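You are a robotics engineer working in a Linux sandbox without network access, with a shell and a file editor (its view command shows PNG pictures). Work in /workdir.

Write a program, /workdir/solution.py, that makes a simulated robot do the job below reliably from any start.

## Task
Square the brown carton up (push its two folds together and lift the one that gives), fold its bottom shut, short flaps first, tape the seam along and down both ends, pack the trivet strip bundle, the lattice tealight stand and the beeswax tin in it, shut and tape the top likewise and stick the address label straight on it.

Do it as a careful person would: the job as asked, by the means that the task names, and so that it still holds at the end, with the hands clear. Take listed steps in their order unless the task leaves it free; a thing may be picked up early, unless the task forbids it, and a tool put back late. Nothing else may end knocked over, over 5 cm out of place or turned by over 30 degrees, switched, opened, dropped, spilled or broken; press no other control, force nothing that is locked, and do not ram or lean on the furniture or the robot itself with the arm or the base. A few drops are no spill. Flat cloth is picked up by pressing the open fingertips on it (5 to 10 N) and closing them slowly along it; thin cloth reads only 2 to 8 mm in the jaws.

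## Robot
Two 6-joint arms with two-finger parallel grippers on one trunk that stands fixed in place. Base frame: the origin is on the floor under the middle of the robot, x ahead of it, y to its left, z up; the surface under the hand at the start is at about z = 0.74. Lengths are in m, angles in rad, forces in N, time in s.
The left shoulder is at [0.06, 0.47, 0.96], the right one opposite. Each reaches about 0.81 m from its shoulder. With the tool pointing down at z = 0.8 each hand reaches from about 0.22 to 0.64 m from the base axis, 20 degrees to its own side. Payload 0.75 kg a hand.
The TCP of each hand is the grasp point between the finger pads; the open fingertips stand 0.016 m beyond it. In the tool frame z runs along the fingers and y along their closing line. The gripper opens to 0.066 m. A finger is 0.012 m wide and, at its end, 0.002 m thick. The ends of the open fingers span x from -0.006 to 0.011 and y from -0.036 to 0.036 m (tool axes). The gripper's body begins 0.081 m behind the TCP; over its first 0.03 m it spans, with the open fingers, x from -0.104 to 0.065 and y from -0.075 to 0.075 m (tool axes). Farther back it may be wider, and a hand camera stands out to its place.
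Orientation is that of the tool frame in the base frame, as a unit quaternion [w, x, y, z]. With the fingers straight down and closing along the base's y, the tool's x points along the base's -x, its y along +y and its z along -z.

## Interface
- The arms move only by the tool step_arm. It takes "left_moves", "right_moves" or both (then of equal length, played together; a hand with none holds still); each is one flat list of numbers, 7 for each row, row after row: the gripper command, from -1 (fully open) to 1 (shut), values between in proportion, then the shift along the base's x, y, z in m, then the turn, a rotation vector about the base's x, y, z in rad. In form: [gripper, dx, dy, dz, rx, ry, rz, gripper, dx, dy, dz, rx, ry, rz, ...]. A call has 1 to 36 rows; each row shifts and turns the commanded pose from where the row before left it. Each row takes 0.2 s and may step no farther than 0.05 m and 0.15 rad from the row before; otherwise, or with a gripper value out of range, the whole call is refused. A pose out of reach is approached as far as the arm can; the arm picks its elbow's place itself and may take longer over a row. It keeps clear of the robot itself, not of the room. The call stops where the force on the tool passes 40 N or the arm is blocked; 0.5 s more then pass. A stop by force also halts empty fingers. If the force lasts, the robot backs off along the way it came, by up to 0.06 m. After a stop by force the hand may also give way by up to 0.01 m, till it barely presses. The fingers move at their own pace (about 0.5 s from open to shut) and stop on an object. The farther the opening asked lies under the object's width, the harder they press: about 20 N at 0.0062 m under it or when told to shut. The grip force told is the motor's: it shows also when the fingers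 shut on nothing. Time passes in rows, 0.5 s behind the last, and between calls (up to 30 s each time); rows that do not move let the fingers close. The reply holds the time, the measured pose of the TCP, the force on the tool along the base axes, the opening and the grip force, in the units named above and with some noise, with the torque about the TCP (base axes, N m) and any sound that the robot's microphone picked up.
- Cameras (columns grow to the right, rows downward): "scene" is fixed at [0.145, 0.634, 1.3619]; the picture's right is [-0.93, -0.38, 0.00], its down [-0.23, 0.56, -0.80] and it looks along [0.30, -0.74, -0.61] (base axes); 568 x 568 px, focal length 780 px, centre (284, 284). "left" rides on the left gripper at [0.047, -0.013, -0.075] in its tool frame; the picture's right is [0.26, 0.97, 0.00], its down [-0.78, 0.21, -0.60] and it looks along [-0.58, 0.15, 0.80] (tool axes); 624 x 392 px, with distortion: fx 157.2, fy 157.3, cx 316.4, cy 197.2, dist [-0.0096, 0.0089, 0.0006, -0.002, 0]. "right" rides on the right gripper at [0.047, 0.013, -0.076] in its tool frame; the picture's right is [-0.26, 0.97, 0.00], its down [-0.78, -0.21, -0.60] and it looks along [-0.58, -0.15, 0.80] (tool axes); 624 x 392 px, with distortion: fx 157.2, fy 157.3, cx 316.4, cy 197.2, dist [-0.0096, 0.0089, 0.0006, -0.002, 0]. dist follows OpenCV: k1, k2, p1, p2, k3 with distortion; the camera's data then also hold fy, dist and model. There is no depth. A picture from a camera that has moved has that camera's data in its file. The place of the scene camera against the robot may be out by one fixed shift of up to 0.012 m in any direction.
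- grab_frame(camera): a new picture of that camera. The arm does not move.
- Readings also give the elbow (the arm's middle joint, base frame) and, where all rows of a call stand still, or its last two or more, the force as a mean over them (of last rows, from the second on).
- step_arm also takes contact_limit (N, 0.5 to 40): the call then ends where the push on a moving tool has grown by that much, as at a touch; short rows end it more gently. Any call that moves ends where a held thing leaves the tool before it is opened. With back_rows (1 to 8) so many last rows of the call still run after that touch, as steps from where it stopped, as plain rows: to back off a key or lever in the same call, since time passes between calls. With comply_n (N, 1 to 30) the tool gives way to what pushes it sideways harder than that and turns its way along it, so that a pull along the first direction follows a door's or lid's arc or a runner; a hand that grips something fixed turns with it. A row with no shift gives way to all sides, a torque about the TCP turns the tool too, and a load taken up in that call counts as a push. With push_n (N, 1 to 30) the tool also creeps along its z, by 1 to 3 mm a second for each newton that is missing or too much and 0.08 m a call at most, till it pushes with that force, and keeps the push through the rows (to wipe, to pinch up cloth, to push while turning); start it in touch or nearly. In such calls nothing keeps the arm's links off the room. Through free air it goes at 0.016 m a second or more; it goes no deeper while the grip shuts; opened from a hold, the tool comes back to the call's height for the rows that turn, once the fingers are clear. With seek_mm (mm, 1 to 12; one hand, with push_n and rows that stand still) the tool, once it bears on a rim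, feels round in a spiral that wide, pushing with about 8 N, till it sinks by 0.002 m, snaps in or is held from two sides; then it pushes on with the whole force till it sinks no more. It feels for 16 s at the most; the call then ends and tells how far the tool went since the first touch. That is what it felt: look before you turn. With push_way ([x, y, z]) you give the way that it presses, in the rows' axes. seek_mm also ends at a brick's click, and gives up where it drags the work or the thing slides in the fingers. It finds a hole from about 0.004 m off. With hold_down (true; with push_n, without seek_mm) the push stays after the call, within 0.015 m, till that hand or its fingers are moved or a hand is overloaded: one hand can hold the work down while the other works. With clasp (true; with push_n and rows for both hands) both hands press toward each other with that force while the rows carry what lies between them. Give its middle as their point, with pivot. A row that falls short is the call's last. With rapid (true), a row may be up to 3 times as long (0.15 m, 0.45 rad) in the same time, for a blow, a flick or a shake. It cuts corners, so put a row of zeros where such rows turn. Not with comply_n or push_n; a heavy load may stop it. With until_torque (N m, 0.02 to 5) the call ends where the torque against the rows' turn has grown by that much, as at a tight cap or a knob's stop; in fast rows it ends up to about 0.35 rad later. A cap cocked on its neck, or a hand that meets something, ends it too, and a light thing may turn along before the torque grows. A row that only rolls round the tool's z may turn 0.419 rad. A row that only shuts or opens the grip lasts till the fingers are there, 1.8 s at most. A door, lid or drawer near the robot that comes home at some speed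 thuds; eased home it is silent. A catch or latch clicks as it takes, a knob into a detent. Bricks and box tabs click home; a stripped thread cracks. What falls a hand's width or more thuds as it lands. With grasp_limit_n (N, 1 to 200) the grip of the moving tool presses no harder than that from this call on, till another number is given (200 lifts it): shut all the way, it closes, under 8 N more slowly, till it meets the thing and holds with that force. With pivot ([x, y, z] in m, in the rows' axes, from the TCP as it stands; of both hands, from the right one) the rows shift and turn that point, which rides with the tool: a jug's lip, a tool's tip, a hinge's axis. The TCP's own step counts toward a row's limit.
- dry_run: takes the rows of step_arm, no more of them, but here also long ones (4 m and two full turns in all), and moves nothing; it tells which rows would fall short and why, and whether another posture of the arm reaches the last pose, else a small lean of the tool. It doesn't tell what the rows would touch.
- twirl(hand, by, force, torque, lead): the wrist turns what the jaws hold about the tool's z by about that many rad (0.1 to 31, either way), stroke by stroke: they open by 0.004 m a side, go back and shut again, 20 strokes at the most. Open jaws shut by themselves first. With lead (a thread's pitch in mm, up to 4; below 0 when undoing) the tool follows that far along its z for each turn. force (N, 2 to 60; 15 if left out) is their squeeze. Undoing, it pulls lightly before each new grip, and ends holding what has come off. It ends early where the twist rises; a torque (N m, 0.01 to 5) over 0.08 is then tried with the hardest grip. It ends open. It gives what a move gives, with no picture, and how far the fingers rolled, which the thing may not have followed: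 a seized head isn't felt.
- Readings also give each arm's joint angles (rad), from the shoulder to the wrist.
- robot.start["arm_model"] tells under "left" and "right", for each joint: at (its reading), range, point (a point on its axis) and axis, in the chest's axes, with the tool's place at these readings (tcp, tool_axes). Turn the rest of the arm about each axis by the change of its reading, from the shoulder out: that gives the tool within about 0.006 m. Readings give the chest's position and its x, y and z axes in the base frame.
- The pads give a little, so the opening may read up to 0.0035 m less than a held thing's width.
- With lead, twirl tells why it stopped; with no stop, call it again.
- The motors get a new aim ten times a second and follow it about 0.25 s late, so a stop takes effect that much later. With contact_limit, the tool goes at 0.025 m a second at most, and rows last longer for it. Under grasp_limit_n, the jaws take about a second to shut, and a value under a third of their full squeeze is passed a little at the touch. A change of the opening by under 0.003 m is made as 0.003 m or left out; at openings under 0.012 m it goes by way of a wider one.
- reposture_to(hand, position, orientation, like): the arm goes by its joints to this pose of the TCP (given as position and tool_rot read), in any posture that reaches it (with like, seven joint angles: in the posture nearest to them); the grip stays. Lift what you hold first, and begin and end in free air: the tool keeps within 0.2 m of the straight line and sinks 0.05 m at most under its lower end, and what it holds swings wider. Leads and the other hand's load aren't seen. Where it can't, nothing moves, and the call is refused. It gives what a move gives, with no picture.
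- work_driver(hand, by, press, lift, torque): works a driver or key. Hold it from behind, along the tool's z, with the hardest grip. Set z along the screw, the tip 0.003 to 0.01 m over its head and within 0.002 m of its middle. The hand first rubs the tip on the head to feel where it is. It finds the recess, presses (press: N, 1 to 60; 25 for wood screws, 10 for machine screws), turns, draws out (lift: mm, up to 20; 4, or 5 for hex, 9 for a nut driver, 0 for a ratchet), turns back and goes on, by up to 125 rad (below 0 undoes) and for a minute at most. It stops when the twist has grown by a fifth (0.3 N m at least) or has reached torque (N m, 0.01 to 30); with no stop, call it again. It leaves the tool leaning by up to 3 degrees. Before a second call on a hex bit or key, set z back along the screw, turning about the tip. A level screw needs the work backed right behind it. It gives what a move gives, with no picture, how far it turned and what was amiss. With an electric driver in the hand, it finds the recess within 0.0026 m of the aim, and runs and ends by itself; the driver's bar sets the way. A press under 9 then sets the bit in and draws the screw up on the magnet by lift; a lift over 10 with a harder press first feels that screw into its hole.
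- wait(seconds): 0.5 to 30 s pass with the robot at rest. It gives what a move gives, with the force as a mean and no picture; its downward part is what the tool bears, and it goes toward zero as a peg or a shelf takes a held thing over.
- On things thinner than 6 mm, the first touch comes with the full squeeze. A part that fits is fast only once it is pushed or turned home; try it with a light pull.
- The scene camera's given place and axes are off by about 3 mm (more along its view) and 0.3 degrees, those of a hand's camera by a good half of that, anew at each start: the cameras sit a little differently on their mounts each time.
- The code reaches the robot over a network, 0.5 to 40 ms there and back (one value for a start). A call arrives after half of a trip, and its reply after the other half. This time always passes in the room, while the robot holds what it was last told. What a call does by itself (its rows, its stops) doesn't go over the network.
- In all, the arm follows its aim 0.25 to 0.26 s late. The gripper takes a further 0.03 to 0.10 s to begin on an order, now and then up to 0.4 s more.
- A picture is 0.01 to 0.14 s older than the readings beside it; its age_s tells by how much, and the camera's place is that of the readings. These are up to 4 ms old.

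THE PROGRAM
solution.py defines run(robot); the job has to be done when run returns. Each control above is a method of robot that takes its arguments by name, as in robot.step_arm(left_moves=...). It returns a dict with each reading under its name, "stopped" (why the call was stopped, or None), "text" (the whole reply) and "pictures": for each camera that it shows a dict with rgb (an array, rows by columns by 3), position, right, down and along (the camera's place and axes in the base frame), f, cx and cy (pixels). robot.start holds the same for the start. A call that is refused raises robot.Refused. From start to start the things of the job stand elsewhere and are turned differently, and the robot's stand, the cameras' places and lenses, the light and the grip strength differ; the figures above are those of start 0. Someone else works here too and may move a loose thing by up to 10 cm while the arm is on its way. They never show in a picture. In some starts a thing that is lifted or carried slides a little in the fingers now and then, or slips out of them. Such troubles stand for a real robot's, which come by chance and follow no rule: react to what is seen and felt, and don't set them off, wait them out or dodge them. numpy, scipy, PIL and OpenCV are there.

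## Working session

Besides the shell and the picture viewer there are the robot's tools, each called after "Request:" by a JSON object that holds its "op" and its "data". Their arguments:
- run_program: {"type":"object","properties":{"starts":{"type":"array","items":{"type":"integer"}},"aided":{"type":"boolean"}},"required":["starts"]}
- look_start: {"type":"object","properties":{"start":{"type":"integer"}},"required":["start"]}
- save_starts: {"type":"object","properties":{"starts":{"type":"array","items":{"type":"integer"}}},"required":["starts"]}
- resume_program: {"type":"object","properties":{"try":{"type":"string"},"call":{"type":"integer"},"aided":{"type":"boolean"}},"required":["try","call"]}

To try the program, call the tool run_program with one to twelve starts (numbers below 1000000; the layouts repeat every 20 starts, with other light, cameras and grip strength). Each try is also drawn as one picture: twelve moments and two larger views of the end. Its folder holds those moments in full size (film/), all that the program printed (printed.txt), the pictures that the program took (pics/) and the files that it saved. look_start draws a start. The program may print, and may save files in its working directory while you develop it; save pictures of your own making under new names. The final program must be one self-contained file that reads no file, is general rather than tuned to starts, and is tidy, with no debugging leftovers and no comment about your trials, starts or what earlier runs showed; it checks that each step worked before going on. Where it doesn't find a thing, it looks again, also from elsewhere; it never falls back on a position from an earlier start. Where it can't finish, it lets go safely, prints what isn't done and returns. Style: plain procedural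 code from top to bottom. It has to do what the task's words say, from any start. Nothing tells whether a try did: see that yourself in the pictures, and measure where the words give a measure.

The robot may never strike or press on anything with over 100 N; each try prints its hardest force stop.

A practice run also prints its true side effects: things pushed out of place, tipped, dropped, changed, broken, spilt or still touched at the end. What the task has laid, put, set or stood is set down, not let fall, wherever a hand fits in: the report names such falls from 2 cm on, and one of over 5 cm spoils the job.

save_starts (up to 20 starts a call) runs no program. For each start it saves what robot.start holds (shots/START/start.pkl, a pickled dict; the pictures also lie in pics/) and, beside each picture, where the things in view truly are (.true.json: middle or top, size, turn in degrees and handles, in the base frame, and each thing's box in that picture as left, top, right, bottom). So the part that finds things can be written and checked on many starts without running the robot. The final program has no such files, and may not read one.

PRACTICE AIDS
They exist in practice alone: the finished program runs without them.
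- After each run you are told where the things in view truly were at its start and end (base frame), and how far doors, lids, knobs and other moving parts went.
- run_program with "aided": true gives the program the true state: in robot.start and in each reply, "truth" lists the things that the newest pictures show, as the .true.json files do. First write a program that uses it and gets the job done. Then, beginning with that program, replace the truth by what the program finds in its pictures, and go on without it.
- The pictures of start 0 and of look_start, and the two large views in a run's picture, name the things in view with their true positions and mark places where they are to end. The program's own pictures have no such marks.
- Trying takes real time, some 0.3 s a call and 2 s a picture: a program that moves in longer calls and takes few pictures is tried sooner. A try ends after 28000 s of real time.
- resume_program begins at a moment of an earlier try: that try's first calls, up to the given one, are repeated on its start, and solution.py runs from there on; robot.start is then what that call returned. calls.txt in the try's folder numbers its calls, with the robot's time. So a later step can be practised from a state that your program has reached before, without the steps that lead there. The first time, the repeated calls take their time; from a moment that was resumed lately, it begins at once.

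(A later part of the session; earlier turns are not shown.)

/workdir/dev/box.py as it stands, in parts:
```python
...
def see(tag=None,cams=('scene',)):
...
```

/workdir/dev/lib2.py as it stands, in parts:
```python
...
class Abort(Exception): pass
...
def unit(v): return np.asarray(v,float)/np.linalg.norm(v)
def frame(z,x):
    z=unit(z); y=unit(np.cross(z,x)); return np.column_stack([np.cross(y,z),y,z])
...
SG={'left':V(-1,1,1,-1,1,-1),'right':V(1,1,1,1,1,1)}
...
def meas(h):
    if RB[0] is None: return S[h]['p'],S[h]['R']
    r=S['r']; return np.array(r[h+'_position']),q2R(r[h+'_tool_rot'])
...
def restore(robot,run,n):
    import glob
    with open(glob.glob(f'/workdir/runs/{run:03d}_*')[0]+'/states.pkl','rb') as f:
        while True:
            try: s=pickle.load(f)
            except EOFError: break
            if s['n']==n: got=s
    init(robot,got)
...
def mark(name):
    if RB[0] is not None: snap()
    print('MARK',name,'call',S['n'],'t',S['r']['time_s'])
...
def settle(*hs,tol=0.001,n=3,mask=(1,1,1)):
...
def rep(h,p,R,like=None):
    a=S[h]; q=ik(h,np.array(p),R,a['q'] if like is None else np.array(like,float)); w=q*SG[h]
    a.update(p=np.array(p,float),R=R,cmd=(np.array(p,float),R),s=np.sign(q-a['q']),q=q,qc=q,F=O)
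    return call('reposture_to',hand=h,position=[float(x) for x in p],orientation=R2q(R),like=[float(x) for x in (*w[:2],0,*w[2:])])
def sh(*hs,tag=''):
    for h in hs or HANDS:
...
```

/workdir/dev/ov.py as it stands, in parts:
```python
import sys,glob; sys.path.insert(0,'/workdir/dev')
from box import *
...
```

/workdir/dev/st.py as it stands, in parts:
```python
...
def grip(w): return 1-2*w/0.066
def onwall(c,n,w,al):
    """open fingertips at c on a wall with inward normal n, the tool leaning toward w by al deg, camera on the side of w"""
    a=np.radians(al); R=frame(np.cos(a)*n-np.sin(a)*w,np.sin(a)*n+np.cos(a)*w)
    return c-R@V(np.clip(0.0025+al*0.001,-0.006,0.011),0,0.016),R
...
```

View /tmp/m.png

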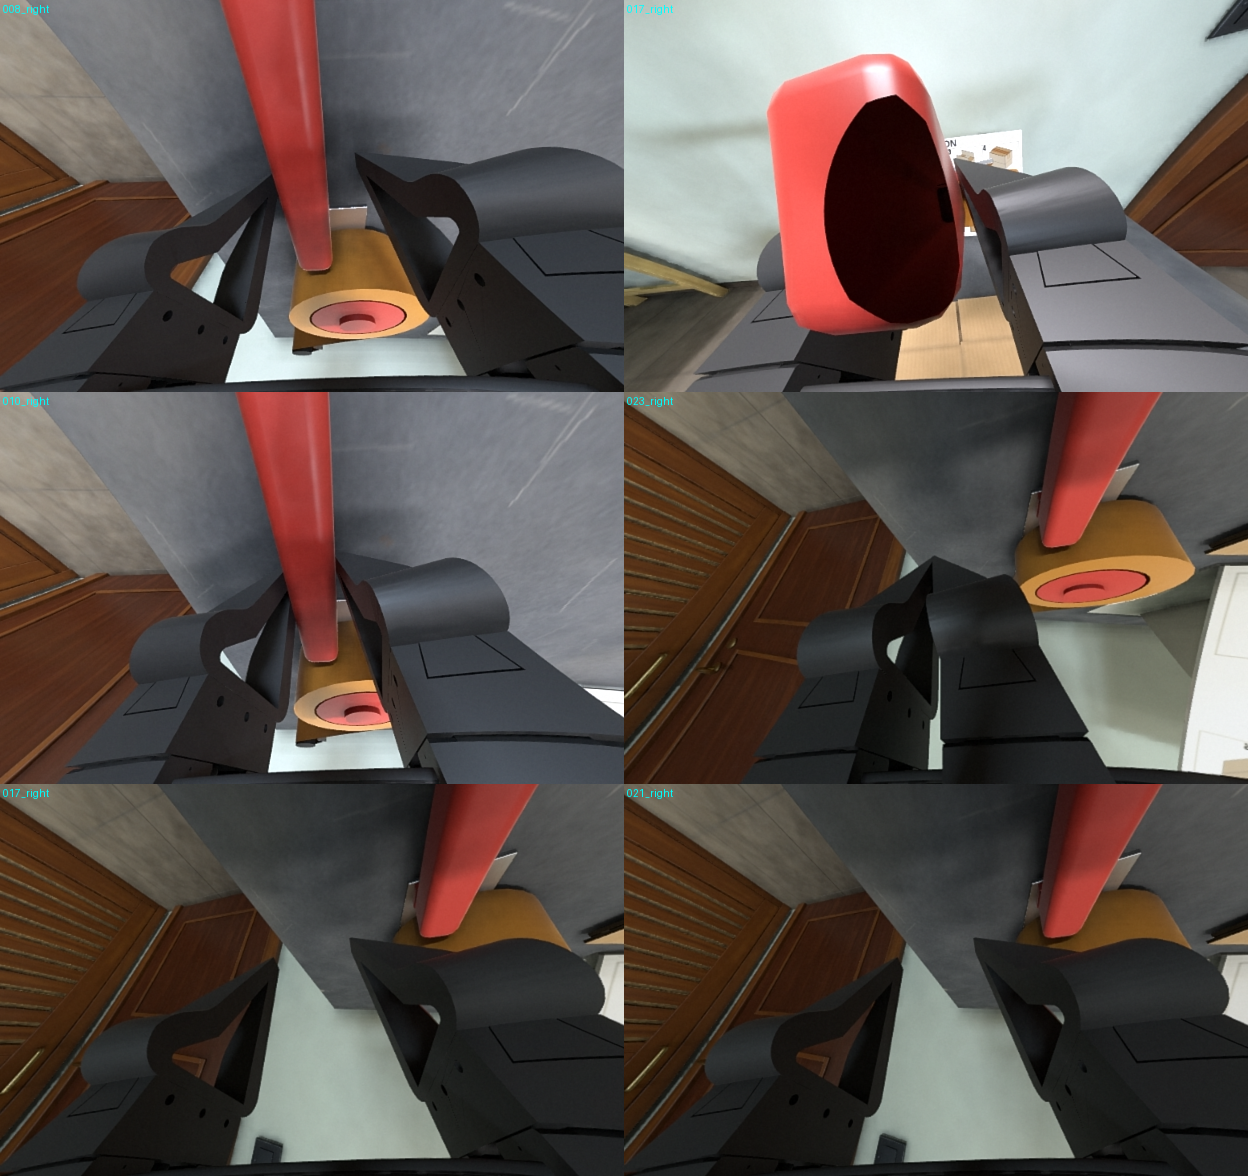

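```bash
cd /workdir && cat >> dev/st.py <<'E'
def truth(name,cams=('right','scene','left')):
    if RB[0] is None: return None
    for c in cams:
        pic(c)
        for t in S['truth']:
            if t['name']==name: return t
def gun_in_hand(tag=''):
    g=truth('red tape gun',('scene','right','left'))
    if g is None: h,c=V(-.007,0,.022),V(.023,.018,.11)
    else:
        p,R=meas('right'); h,c=[R.T@(np.array(v)-p) for v in (g['handles'][0],g['centre'])]
    ax=unit((c-h)*[1,0,1]); tw=np.arctan2((c-h)[1],np.hypot((c-h)[0],(c-h)[2]))-np.arctan2(.018,.093); G=rv(tw*np.cross(ax,Y))@np.column_stack([ax,Y,np.cross(ax,Y)])
    S['gun']=h+G@V(.235,-.0335,0),np.column_stack([ax,Y,np.cross(ax,Y)])
    print('   gun',tag,'h',h.round(3),'angle %.0f twist %.0f'%(np.degrees(np.arctan2(ax[0],ax[2])),np.degrees(tw)),'roller',S['gun'][0].round(3),'at',(meas('right')[0]+meas('right')[1]@S['gun'][0]).round(3))
def gun_at(c,u,lean):
    """roller's middle at c, travel along u, handle leaning toward u"""
    a=np.radians(lean); x=-np.cos(a)*Z-np.sin(a)*u; y=np.sin(a)*Z-np.cos(a)*u
    R=np.column_stack([x,y,np.cross(x,y)])@S['gun'][1].T
    return c-R@S['gun'][0],R
def take_gun():
    g=truth('red tape gun') or {'handles':[[.36,-.57,.769]],'yaw':7}; print(g)
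    Q=Rz(g['yaw']); G=np.array(g['handles'][0])+Q@V(-.008,0,0); R=Q@Ry(-20)@DOWN
    rep('right',G+0.12*Z,R); go(right=(G+0.06*Z,R,-0.5)); go(right=(G,),step=0.02); settle('right'); sh('right')
    go(right=(None,None,1),still=3)
    go(right=(G+V(0.03,0,0.15),),step=0.015); go(right=(G+V(0.05,0,0.32),Q@Ry(-15)@DOWN),step=0.015,still=3); gun_in_hand()
    return G,R
E
cat > solution.py <<'E'
import sys; sys.path.insert(0,'/workdir/dev')
from st import *
@guard
def run(robot):
    restore(robot,46,234); st=see('start'); p,R,th,_=st; u=R[:,0]; top=p+0.0523*Z
    rep('right',V(0.36,-0.5,1.0),Ry(-20)@DOWN,like=(0,0,2,0,1,0))
    take_gun()
    def hold(x,up,F=0): 
        c,T=onwall(top+x*u+up*Z,-Z,-u,45); return c,T@Rz(0),grip(0.05),-F*Z
    T=frame(-Z+u,Z)
    def hold(x,up,F=0): return top+x*u+up*Z-T@V(-0.006,0,0.016),T,grip(0.05),-F*Z
    rep('left',*hold(-0.075,0.07)[:2]); go(left=hold(-0.075,0.055)); settle('left')
    for up,F in ((0.035,1),(0.02,5),(0.01,7),(-0.002,10)): go(left=hold(-0.075,up,F),step=0.01,free=False); see(up); fs()
    go(right=gun_at(top+0.02*u+0.06*Z,u,30),step=0.02); gun_in_hand(); sh()
    mark('ready')
    go(right=gun_at(top+0.0*u+0.03*Z,u,30),step=0.02); settle('right'); gun_in_hand(); see('above')
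    go(right=gun_at(top+0.0*u+0.011*Z,u,30)+(1,-5*Z),step=0.005,free=False); gun_in_hand(); see('on'); fs()
    for x in (0.03,0.06,0.09):
        go(right=gun_at(top+x*u+0.011*Z,u,30)+(1,-5*Z),step=0.008,free=False); gun_in_hand(); see(x); fs(); pic('left')
    mark('rolled')
E
dev/dry | grep -v "yaw -" | grep -v "F\["
```

```text
{'handles': [[0.36, -0.57, 0.769]], 'yaw': 7}
    r [ 0.352 -0.571  0.769] q [-0.5  0.3  2.5  1.1  0.2 -1.6]
   gun  h [-0.007  0.     0.022] angle 19 twist 0 roller [ 0.069 -0.033  0.244] at [ 0.403 -0.605  0.835]
ABORT LIMIT left [ 0.378 -0.028  0.984] [-0.82  0.51  1.29 -0.74  0.92  4.35] [165, 12, 135, 117]
```

```bash
cd /workdir && python3 - <<'E'
s=open('dev/lib2.py').read()
s=s.replace("""np.array(like,float)); w=q*SG[h]
""","""np.array(like,float))
    if q is None: raise Abort(f'{h} out of reach {p} {R[:,2]}')
    q=(q+np.pi)%(2*np.pi)-np.pi; w=q*SG[h]
""")
open('dev/lib2.py','w').write(s)
E
dev/dry | grep -v "yaw -" | grep -v "F\["
```

```text
{'handles': [[0.36, -0.57, 0.769]], 'yaw': 7}
    r [ 0.352 -0.571  0.769] q [-0.5  0.3  2.5  1.1  0.2 -1.6]
   gun  h [-0.007  0.     0.022] angle 19 twist 0 roller [ 0.069 -0.033  0.244] at [ 0.403 -0.605  0.835]
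   gun  h [-0.007  0.     0.022] angle 19 twist 0 roller [ 0.069 -0.033  0.244] at [ 0.366 -0.13   0.974]
    l [ 0.378 -0.028  0.927] q [-0.8  0.6  1.4 -0.8  0.8 -1.8]
    r [ 0.34  -0.225  1.21 ] q [ 0.7 -0.3  1.5  0.1  1.3  0.9]
MARK ready call 248 t 304.0
   gun  h [-0.007  0.     0.022] angle 19 twist 0 roller [ 0.069 -0.033  0.244] at [ 0.368 -0.11   0.944]
   gun  h [-0.007  0.     0.022] angle 19 twist 0 roller [ 0.069 -0.033  0.244] at [ 0.368 -0.11   0.925]
   gun  h [-0.007  0.     0.022] angle 19 twist 0 roller [ 0.069 -0.033  0.244] at [ 0.364 -0.14   0.925]
   gun  h [-0.007  0.     0.022] angle 19 twist 0 roller [ 0.069 -0.033  0.244] at [ 0.361 -0.169  0.925]
   gun  h [-0.007  0.     0.022] angle 19 twist 0 roller [ 0.069 -0.033  0.244] at [ 0.357 -0.199  0.924]
MARK rolled call 256 t 304.0
```

```bash
cd /workdir && sed -i 's/^    go(right=gun_at(top+0.02\*u+0.06\*Z,u,30),step=0.02)/    go(right=gun_at(top+0.3*u+0.07*Z,u,15),step=0.02); go(right=gun_at(top+0.02*u+0.06*Z,u,30),step=0.02)/' solution.py && dev/dry | grep -E "ABORT|MARK|Error"
```

```text
MARK ready call 249 t 304.0
MARK rolled call 257 t 304.0
```

Request:
{"op": "resume_program", "data": {"try": "046_start2", "call": 234, "aided": true}}

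```text
start 2: the program ran to its end; ended at 343 s after 47 calls; force stops 0; side effects: order carton back bottom is still touched; order carton front bottom is still touched; order gun is still touched; picture: runs/047_start2/film.png
truly, at the start (base frame, m): brown carton middle [0.371, -0.112, 0.742], turned -94.0 degrees; trivet strip bundle middle [0.488, 0.189, 0.749], turned 120.0 degrees; brown carton inside top [0.326, -0.11, 0.813], turned -94.0 degrees; lattice tealight stand middle [0.52, 0.034, 0.76], turned -112.0 degrees; beeswax tin middle [0.327, 0.083, 0.75], turned 36.0 degrees; address label middle [0.62, 0.187, 0.815], turned -103.0 degrees; brown carton left bottom flap middle [0.291, -0.072, 0.748], turned to 0.0 degrees (shut 90.0, open 0.0); brown carton front bottom flap middle [0.285, -0.107, 0.742], turned to 0.0 degrees (shut 90.0, open 0.0); brown carton left wall middle [0.373, -0.077, 0.748], turned to 2.0 degrees (shut 90.0, open 0.0); brown carton back bottom flap middle [0.276, -0.247, 0.751], turned to 0.0 degrees (shut 90.0, open 0.0); brown carton back wall middle [0.362, -0.252, 0.751], turned to 178.0 degrees (shut 90.0, open 0.0); brown carton left top flap middle [0.455, -0.082, 0.748], turned to 0.0 degrees (shut 90.0, open 0.0); brown carton front top flap middle [0.457, -0.118, 0.742], turned to 0.0 degrees (shut 90.0, open 0.0); label feeder middle [0.645, 0.181, 0.777], turned -103.0 degrees; brown carton back top flap middle [0.448, -0.257, 0.751], turned to 0.0 degrees (shut 90.0, open 0.0); leaflet middle [0.694, -0.167, 0.873], turned -91.0 degrees
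truly, at the end (base frame, m): brown carton middle [0.297, -0.101, 0.861], turned -97.0 degrees; trivet strip bundle middle [0.488, 0.189, 0.749], turned 120.0 degrees; brown carton inside top [0.368, -0.109, 0.906], turned -97.0 degrees; lattice tealight stand middle [0.522, 0.038, 0.76], turned -114.0 degrees; beeswax tin middle [0.327, 0.083, 0.75], turned 36.0 degrees; address label middle [0.62, 0.187, 0.815], turned -103.0 degrees; brown carton left bottom flap middle [0.376, -0.039, 0.908], turned to 90.0 degrees (shut 90.0, open 0.0); brown carton left wall middle [0.381, -0.004, 0.861], turned to 89.4 degrees (shut 90.0, open 0.0); brown carton back bottom flap middle [0.404, -0.115, 0.912], turned to 90.3 degrees (shut 90.0, open 0.0); brown carton front bottom flap middle [0.332, -0.105, 0.912], turned to 90.3 degrees (shut 90.0, open 0.0); brown carton back wall middle [0.44, -0.119, 0.861], turned to 90.6 degrees (shut 90.0, open 0.0); red tape gun middle [0.354, -0.23, 1.072], turned 83.0 degrees; brown carton left top flap middle [0.381, -0.005, 0.779], turned to 1.2 degrees (shut 90.0, open 0.0); brown carton right bottom flap middle [0.36, -0.181, 0.908], turned to 90.0 degrees (shut 90.0, open 0.0); brown carton front top flap middle [0.298, -0.101, 0.775], turned to 1.6 degrees (shut 90.0, open 0.0); brown carton right wall middle [0.356, -0.216, 0.861], turned to 89.4 degrees (shut 90.0, open 0.0)
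truly, parts that move: brown carton left bottom flap turns from 90 (shut) to 0 (open) degrees: 0 at the start, 0 to 90 on the way, 90 at the end; brown carton front bottom flap turns from 90 (shut) to 0 (open) degrees: 0 at the start, 0 to 90.3 on the way, 90.3 at the end; brown carton left wall turns from 90 (shut) to 0 (open) degrees: 2 at the start, 2 to 89.9 on the way, 89.4 at the end; brown carton back bottom flap turns from 90 (shut) to 0 (open) degrees: 0 at the start, 0 to 90.3 on the way, 90.3 at the end; brown carton back wall turns from 90 (shut) to 0 (open) degrees: 178 at the start, 90.1 to 178 on the way, 90.6 at the end; brown carton left top flap turns from 90 (shut) to 0 (open) degrees: 0 at the start, 0 to 1.2 on the way, 1.2 at the end; brown carton front top flap turns from 90 (shut) to 0 (open) degrees: 0 at the start, -0.1 to 2.4 on the way, 1.6 at the end; brown carton back top flap turns from 90 (shut) to 0 (open) degrees: 0 at the start, 0 to 2.3 on the way, 0.4 at the end
```

```bash
cd /workdir && dev/p
```

```text
/workdir/runs/047_start2
start n=235 t=304 [ 0.368 -0.11   0.861] yaw -97 Z [-0.  0. -1.] th 89 bb=51 fb=53 ft=1 lb=87 rb=87 
{'name': 'red tape gun', 'centre': [0.45, -0.525, 0.769], 'size': [0.307, 0.125, 0.058], 'yaw': 24.0, 'tilt': 0, 'foot_top_z': [0.74, 0.798], 'handles': [[0.372, -0.579, 0.769]]}
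    r [ 0.365 -0.583  0.769] e [-0. -1. -0.] [-0. -0. -0.] F [-1.  1. -2.] gap 0.0499 q [-0.5  0.3  2.4  0.9  0.4 -1.8]
   gun  h [-0.011  0.001  0.02 ] angle -1 twist 2 roller [-0.015 -0.026  0.256] at [ 0.492 -0.577  0.84 ]
0.035 n=254 t=328 [ 0.368 -0.11   0.861] yaw -97 Z [-0.  0. -1.] th 89 bb=51 fb=53 lb=87 rb=87 
      l F[ 0.  0. -1.] e[-1.  2. -2.] r F[0. 0. 0.] e[-2. -2. -3.]
0.02 n=256 t=329 [ 0.368 -0.11   0.861] yaw -97 Z [-0.  0. -1.] th 89 bb=66 fb=67 ft=1 lb=88 rb=88 
      l F[ 0.  0. -5.] e[-2.  2. -6.] r F[0. 0. 0.] e[-2. -2. -3.]
0.01 n=258 t=330 [ 0.368 -0.11   0.861] yaw -97 Z [-0.  0. -1.] th 89 bb=79 fb=80 ft=1 lb=89 rb=89 
      l F[ 0.  0. -7.] e[-2.  3. -8.] r F[0. 0. 0.] e[-2. -2. -3.]
-0.002 n=260 t=331 [ 0.368 -0.11   0.861] yaw -97 Z [-0.  0. -1.] th 89 bb=90 fb=90 ft=1 lb=90 rb=90 
      l F[  0.   0. -10.] e[-2.  1. -5.] r F[0. 0. 0.] e[-2. -2. -3.]
   gun  h [-0.005  0.002  0.017] angle 3 twist 1 roller [ 0.005 -0.027  0.253] at [ 0.342 -0.133  0.972]
    l [ 0.376 -0.027  0.922] e [-1.  2. -5.] [0. 1. 0.] F [-2.  1. 16.] gap 0.0496 q [-0.8  0.6  1.4 -0.9  0.8 -1.8]
    r [ 0.342 -0.234  1.205] e [-0. -0. -3.] [-1.  1. -0.] F [ -5.  -3. -11.] gap 0.0217 q [ 0.5 -0.1  1.3  0.4  1.7  0.7]
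MARK ready call 263 t 336.7
   gun  h [-0.006  0.001  0.018] angle 3 twist 1 roller [ 0.004 -0.027  0.254] at [ 0.367 -0.112  0.941]
above n=266 t=338 [ 0.368 -0.11   0.861] yaw -97 Z [-0.  0. -1.] th 89 bb=90 fb=90 ft=1 lb=90 rb=90 
   gun  h [-0.005  0.001  0.017] angle 2 twist 1 roller [ 0.002 -0.026  0.253] at [ 0.37  -0.111  0.925]
on n=269 t=339 [ 0.368 -0.11   0.861] yaw -97 Z [-0.  0. -1.] th 89 bb=90 fb=90 ft=1 lb=90 rb=90 
      l F[  0.   0. -10.] e[-1.  2. -6.] r F[ 0.  0. -5.] e[-0. -1. -0.]
   gun  h [-0.006  0.003  0.018] angle 1 twist 2 roller [ 0.    -0.025  0.253] at [ 0.365 -0.137  0.924]
0.03 n=272 t=340 [ 0.368 -0.11   0.861] yaw -97 Z [-0.  0. -1.] th 89 bb=90 fb=90 ft=1 lb=90 rb=90 
      l F[  0.   0. -10.] e[-1.  2. -6.] r F[ 0.  0. -5.] e[-1.  1. -1.]
   gun  h [-0.007  0.003  0.018] angle 2 twist 2 roller [ 0.001 -0.021  0.254] at [ 0.361 -0.165  0.925]
0.06 n=276 t=342 [ 0.368 -0.11   0.861] yaw -97 Z [-0.  0. -1.] th 89 bb=90 fb=90 ft=1 lb=90 rb=90 
      l F[  0.   0. -10.] e[-1.  2. -6.] r F[ 0.  0. -5.] e[ 0.  0. -1.]
   gun  h [-0.007  0.004  0.018] angle 2 twist 2 roller [-0.    -0.021  0.254] at [ 0.358 -0.198  0.925]
0.09 n=280 t=343 [ 0.368 -0.11   0.861] yaw -97 Z [-0.  0. -1.] th 89 bb=90 fb=90 ft=1 lb=90 rb=90 
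      l F[  0.   0. -10.] e[-1.  2. -6.] r F[ 0.  0. -5.] e[-0. -0. -1.]
MARK rolled call 281 t 343.3
```

View /workdir/runs/047_start2/film.png

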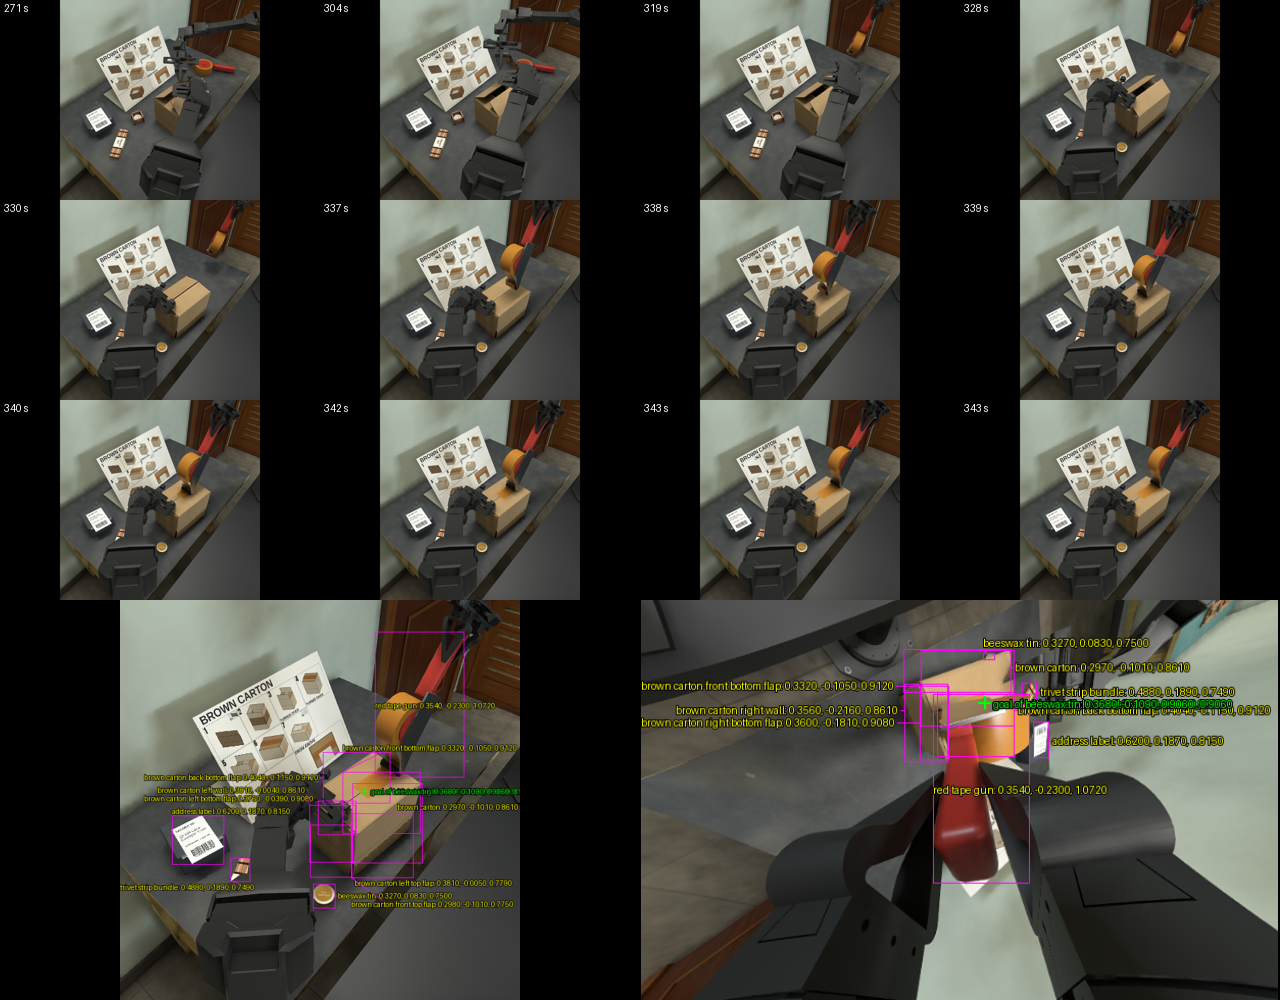

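```bash
cd /workdir
ls runs/047_start2/pics | grep png | tail -12 | tr '\n' ' '; cat > dev/crop.py <<'E'
import sys,cv2,numpy as np
# crop.py cols scale x0 y0 x1 y1 files
cols=int(sys.argv[1]); s=float(sys.argv[2]); x0,y0,x1,y1=map(int,sys.argv[3:7]); ims=[]
for f in sys.argv[7:]:
    im=cv2.resize(cv2.imread(f)[y0:y1,x0:x1],None,fx=s,fy=s,interpolation=cv2.INTER_CUBIC); cv2.putText(im,f.split('/')[-1][:-4],(2,12),0,0.45,(255,255,0),1); ims.append(im)
while len(ims)%cols: ims.append(ims[0]*0)
cv2.imwrite('/tmp/m.png',np.vstack([np.hstack(ims[i:i+cols]) for i in range(0,len(ims),cols)]))
E
python3 dev/crop.py 3 2.5 290 170 460 340 $(ls runs/047_start2/pics/*scene.png | tail -8 | awk 'NR==1||NR==3||NR==5||NR>=7' | head -3) $(ls runs/047_start2/pics/*scene.png | tail -1); cp /tmp/m.png /tmp/a.png; python3 dev/crop.py 2 1.5 150 0 500 250 $(ls runs/047_start2/pics/*left.png | tail -2)
```

```text
307_scene.png 309_scene.png 310_scene.png 312_scene.png 313_scene.png 314_left.png 316_scene.png 317_scene.png 318_left.png 320_scene.png 321_scene.png 322_left.png 
```

View /tmp/a.png

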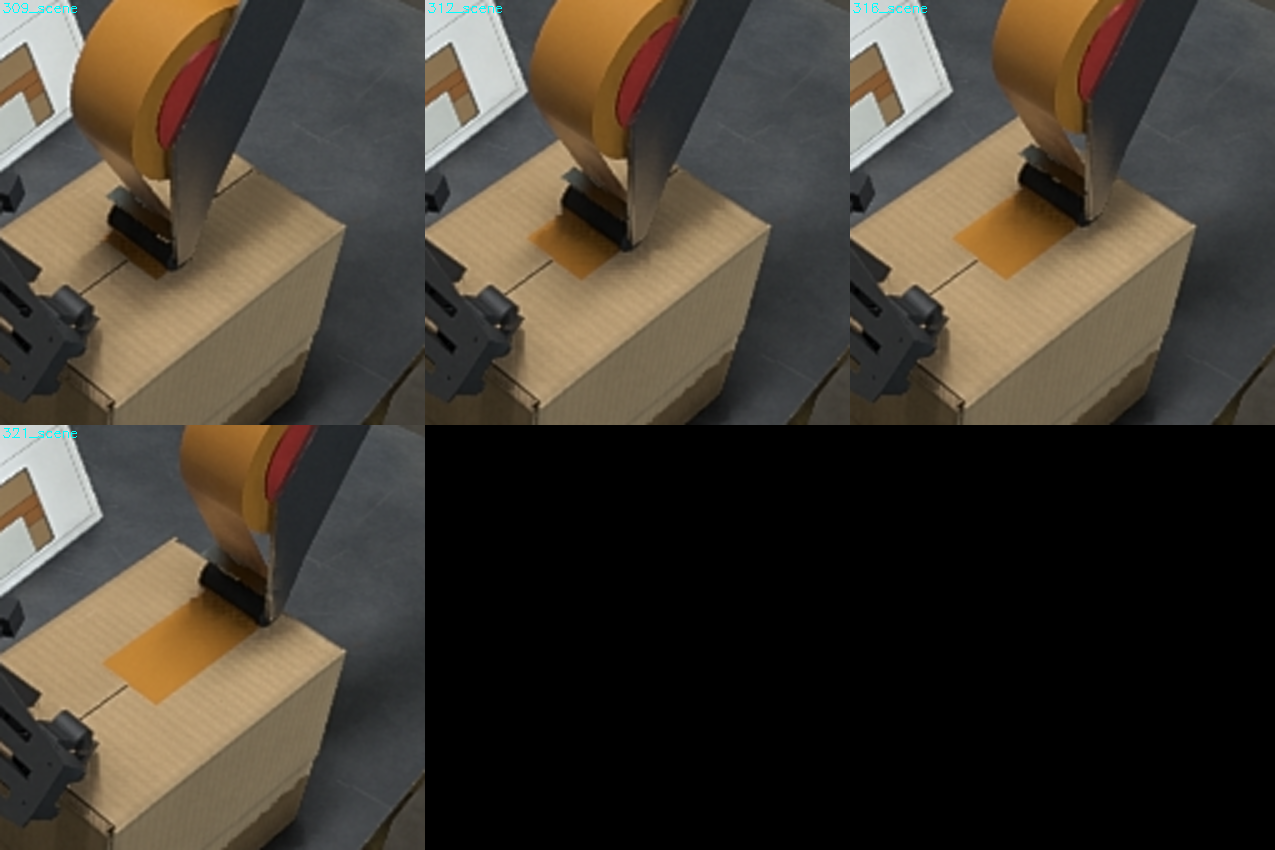

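View /tmp/m.png

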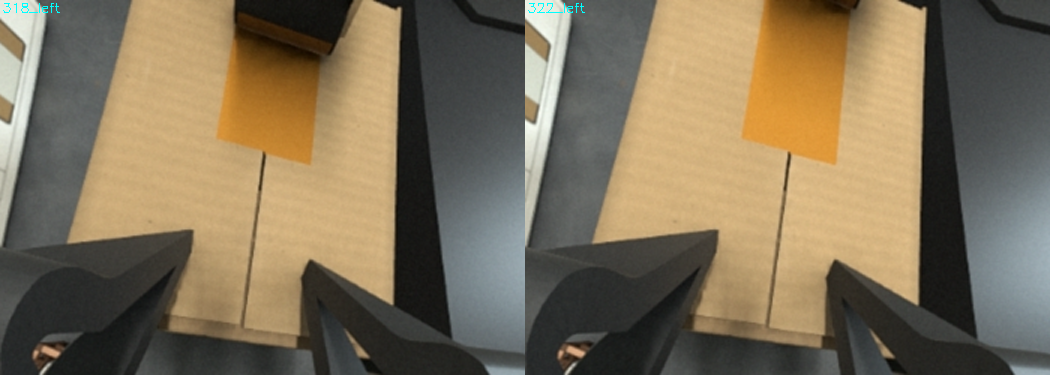

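```bash
cd /workdir; ls runs | tail -20; cat solution.py
```

```text
028_start2
029_start2
030_start2
031_start2
032_start2
033_start2
034_start2
035_start2
036_start2
037_start2
038_start2
039_start2
040_start2
041_start2
042_start2
043_start2
044_start2
045_start2
046_start2
047_start2
import sys; sys.path.insert(0,'/workdir/dev')
from st import *
@guard
def run(robot):
    restore(robot,46,234); st=see('start'); p,R,th,_=st; u=R[:,0]; top=p+0.0523*Z
    rep('right',V(0.36,-0.5,1.0),Ry(-20)@DOWN,like=(0,0,2,0,1,0))
    take_gun()
    def hold(x,up,F=0): 
        c,T=onwall(top+x*u+up*Z,-Z,-u,45); return c,T@Rz(0),grip(0.05),-F*Z
    T=frame(-Z+u,Z)
    def hold(x,up,F=0): return top+x*u+up*Z-T@V(-0.006,0,0.016),T,grip(0.05),-F*Z
    rep('left',*hold(-0.075,0.07)[:2]); go(left=hold(-0.075,0.055)); settle('left')
    for up,F in ((0.035,1),(0.02,5),(0.01,7),(-0.002,10)): go(left=hold(-0.075,up,F),step=0.01,free=False); see(up); fs()
    go(right=gun_at(top+0.3*u+0.07*Z,u,15),step=0.02); go(right=gun_at(top+0.02*u+0.06*Z,u,30),step=0.02); gun_in_hand(); sh()
    mark('ready')
    go(right=gun_at(top+0.0*u+0.03*Z,u,30),step=0.02); settle('right'); gun_in_hand(); see('above')
    go(right=gun_at(top+0.0*u+0.011*Z,u,30)+(1,-5*Z),step=0.005,free=False); gun_in_hand(); see('on'); fs()
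    for x in (0.03,0.06,0.09):
        go(right=gun_at(top+x*u+0.011*Z,u,30)+(1,-5*Z),step=0.008,free=False); gun_in_hand(); see(x); fs(); pic('left')
    mark('rolled')
```

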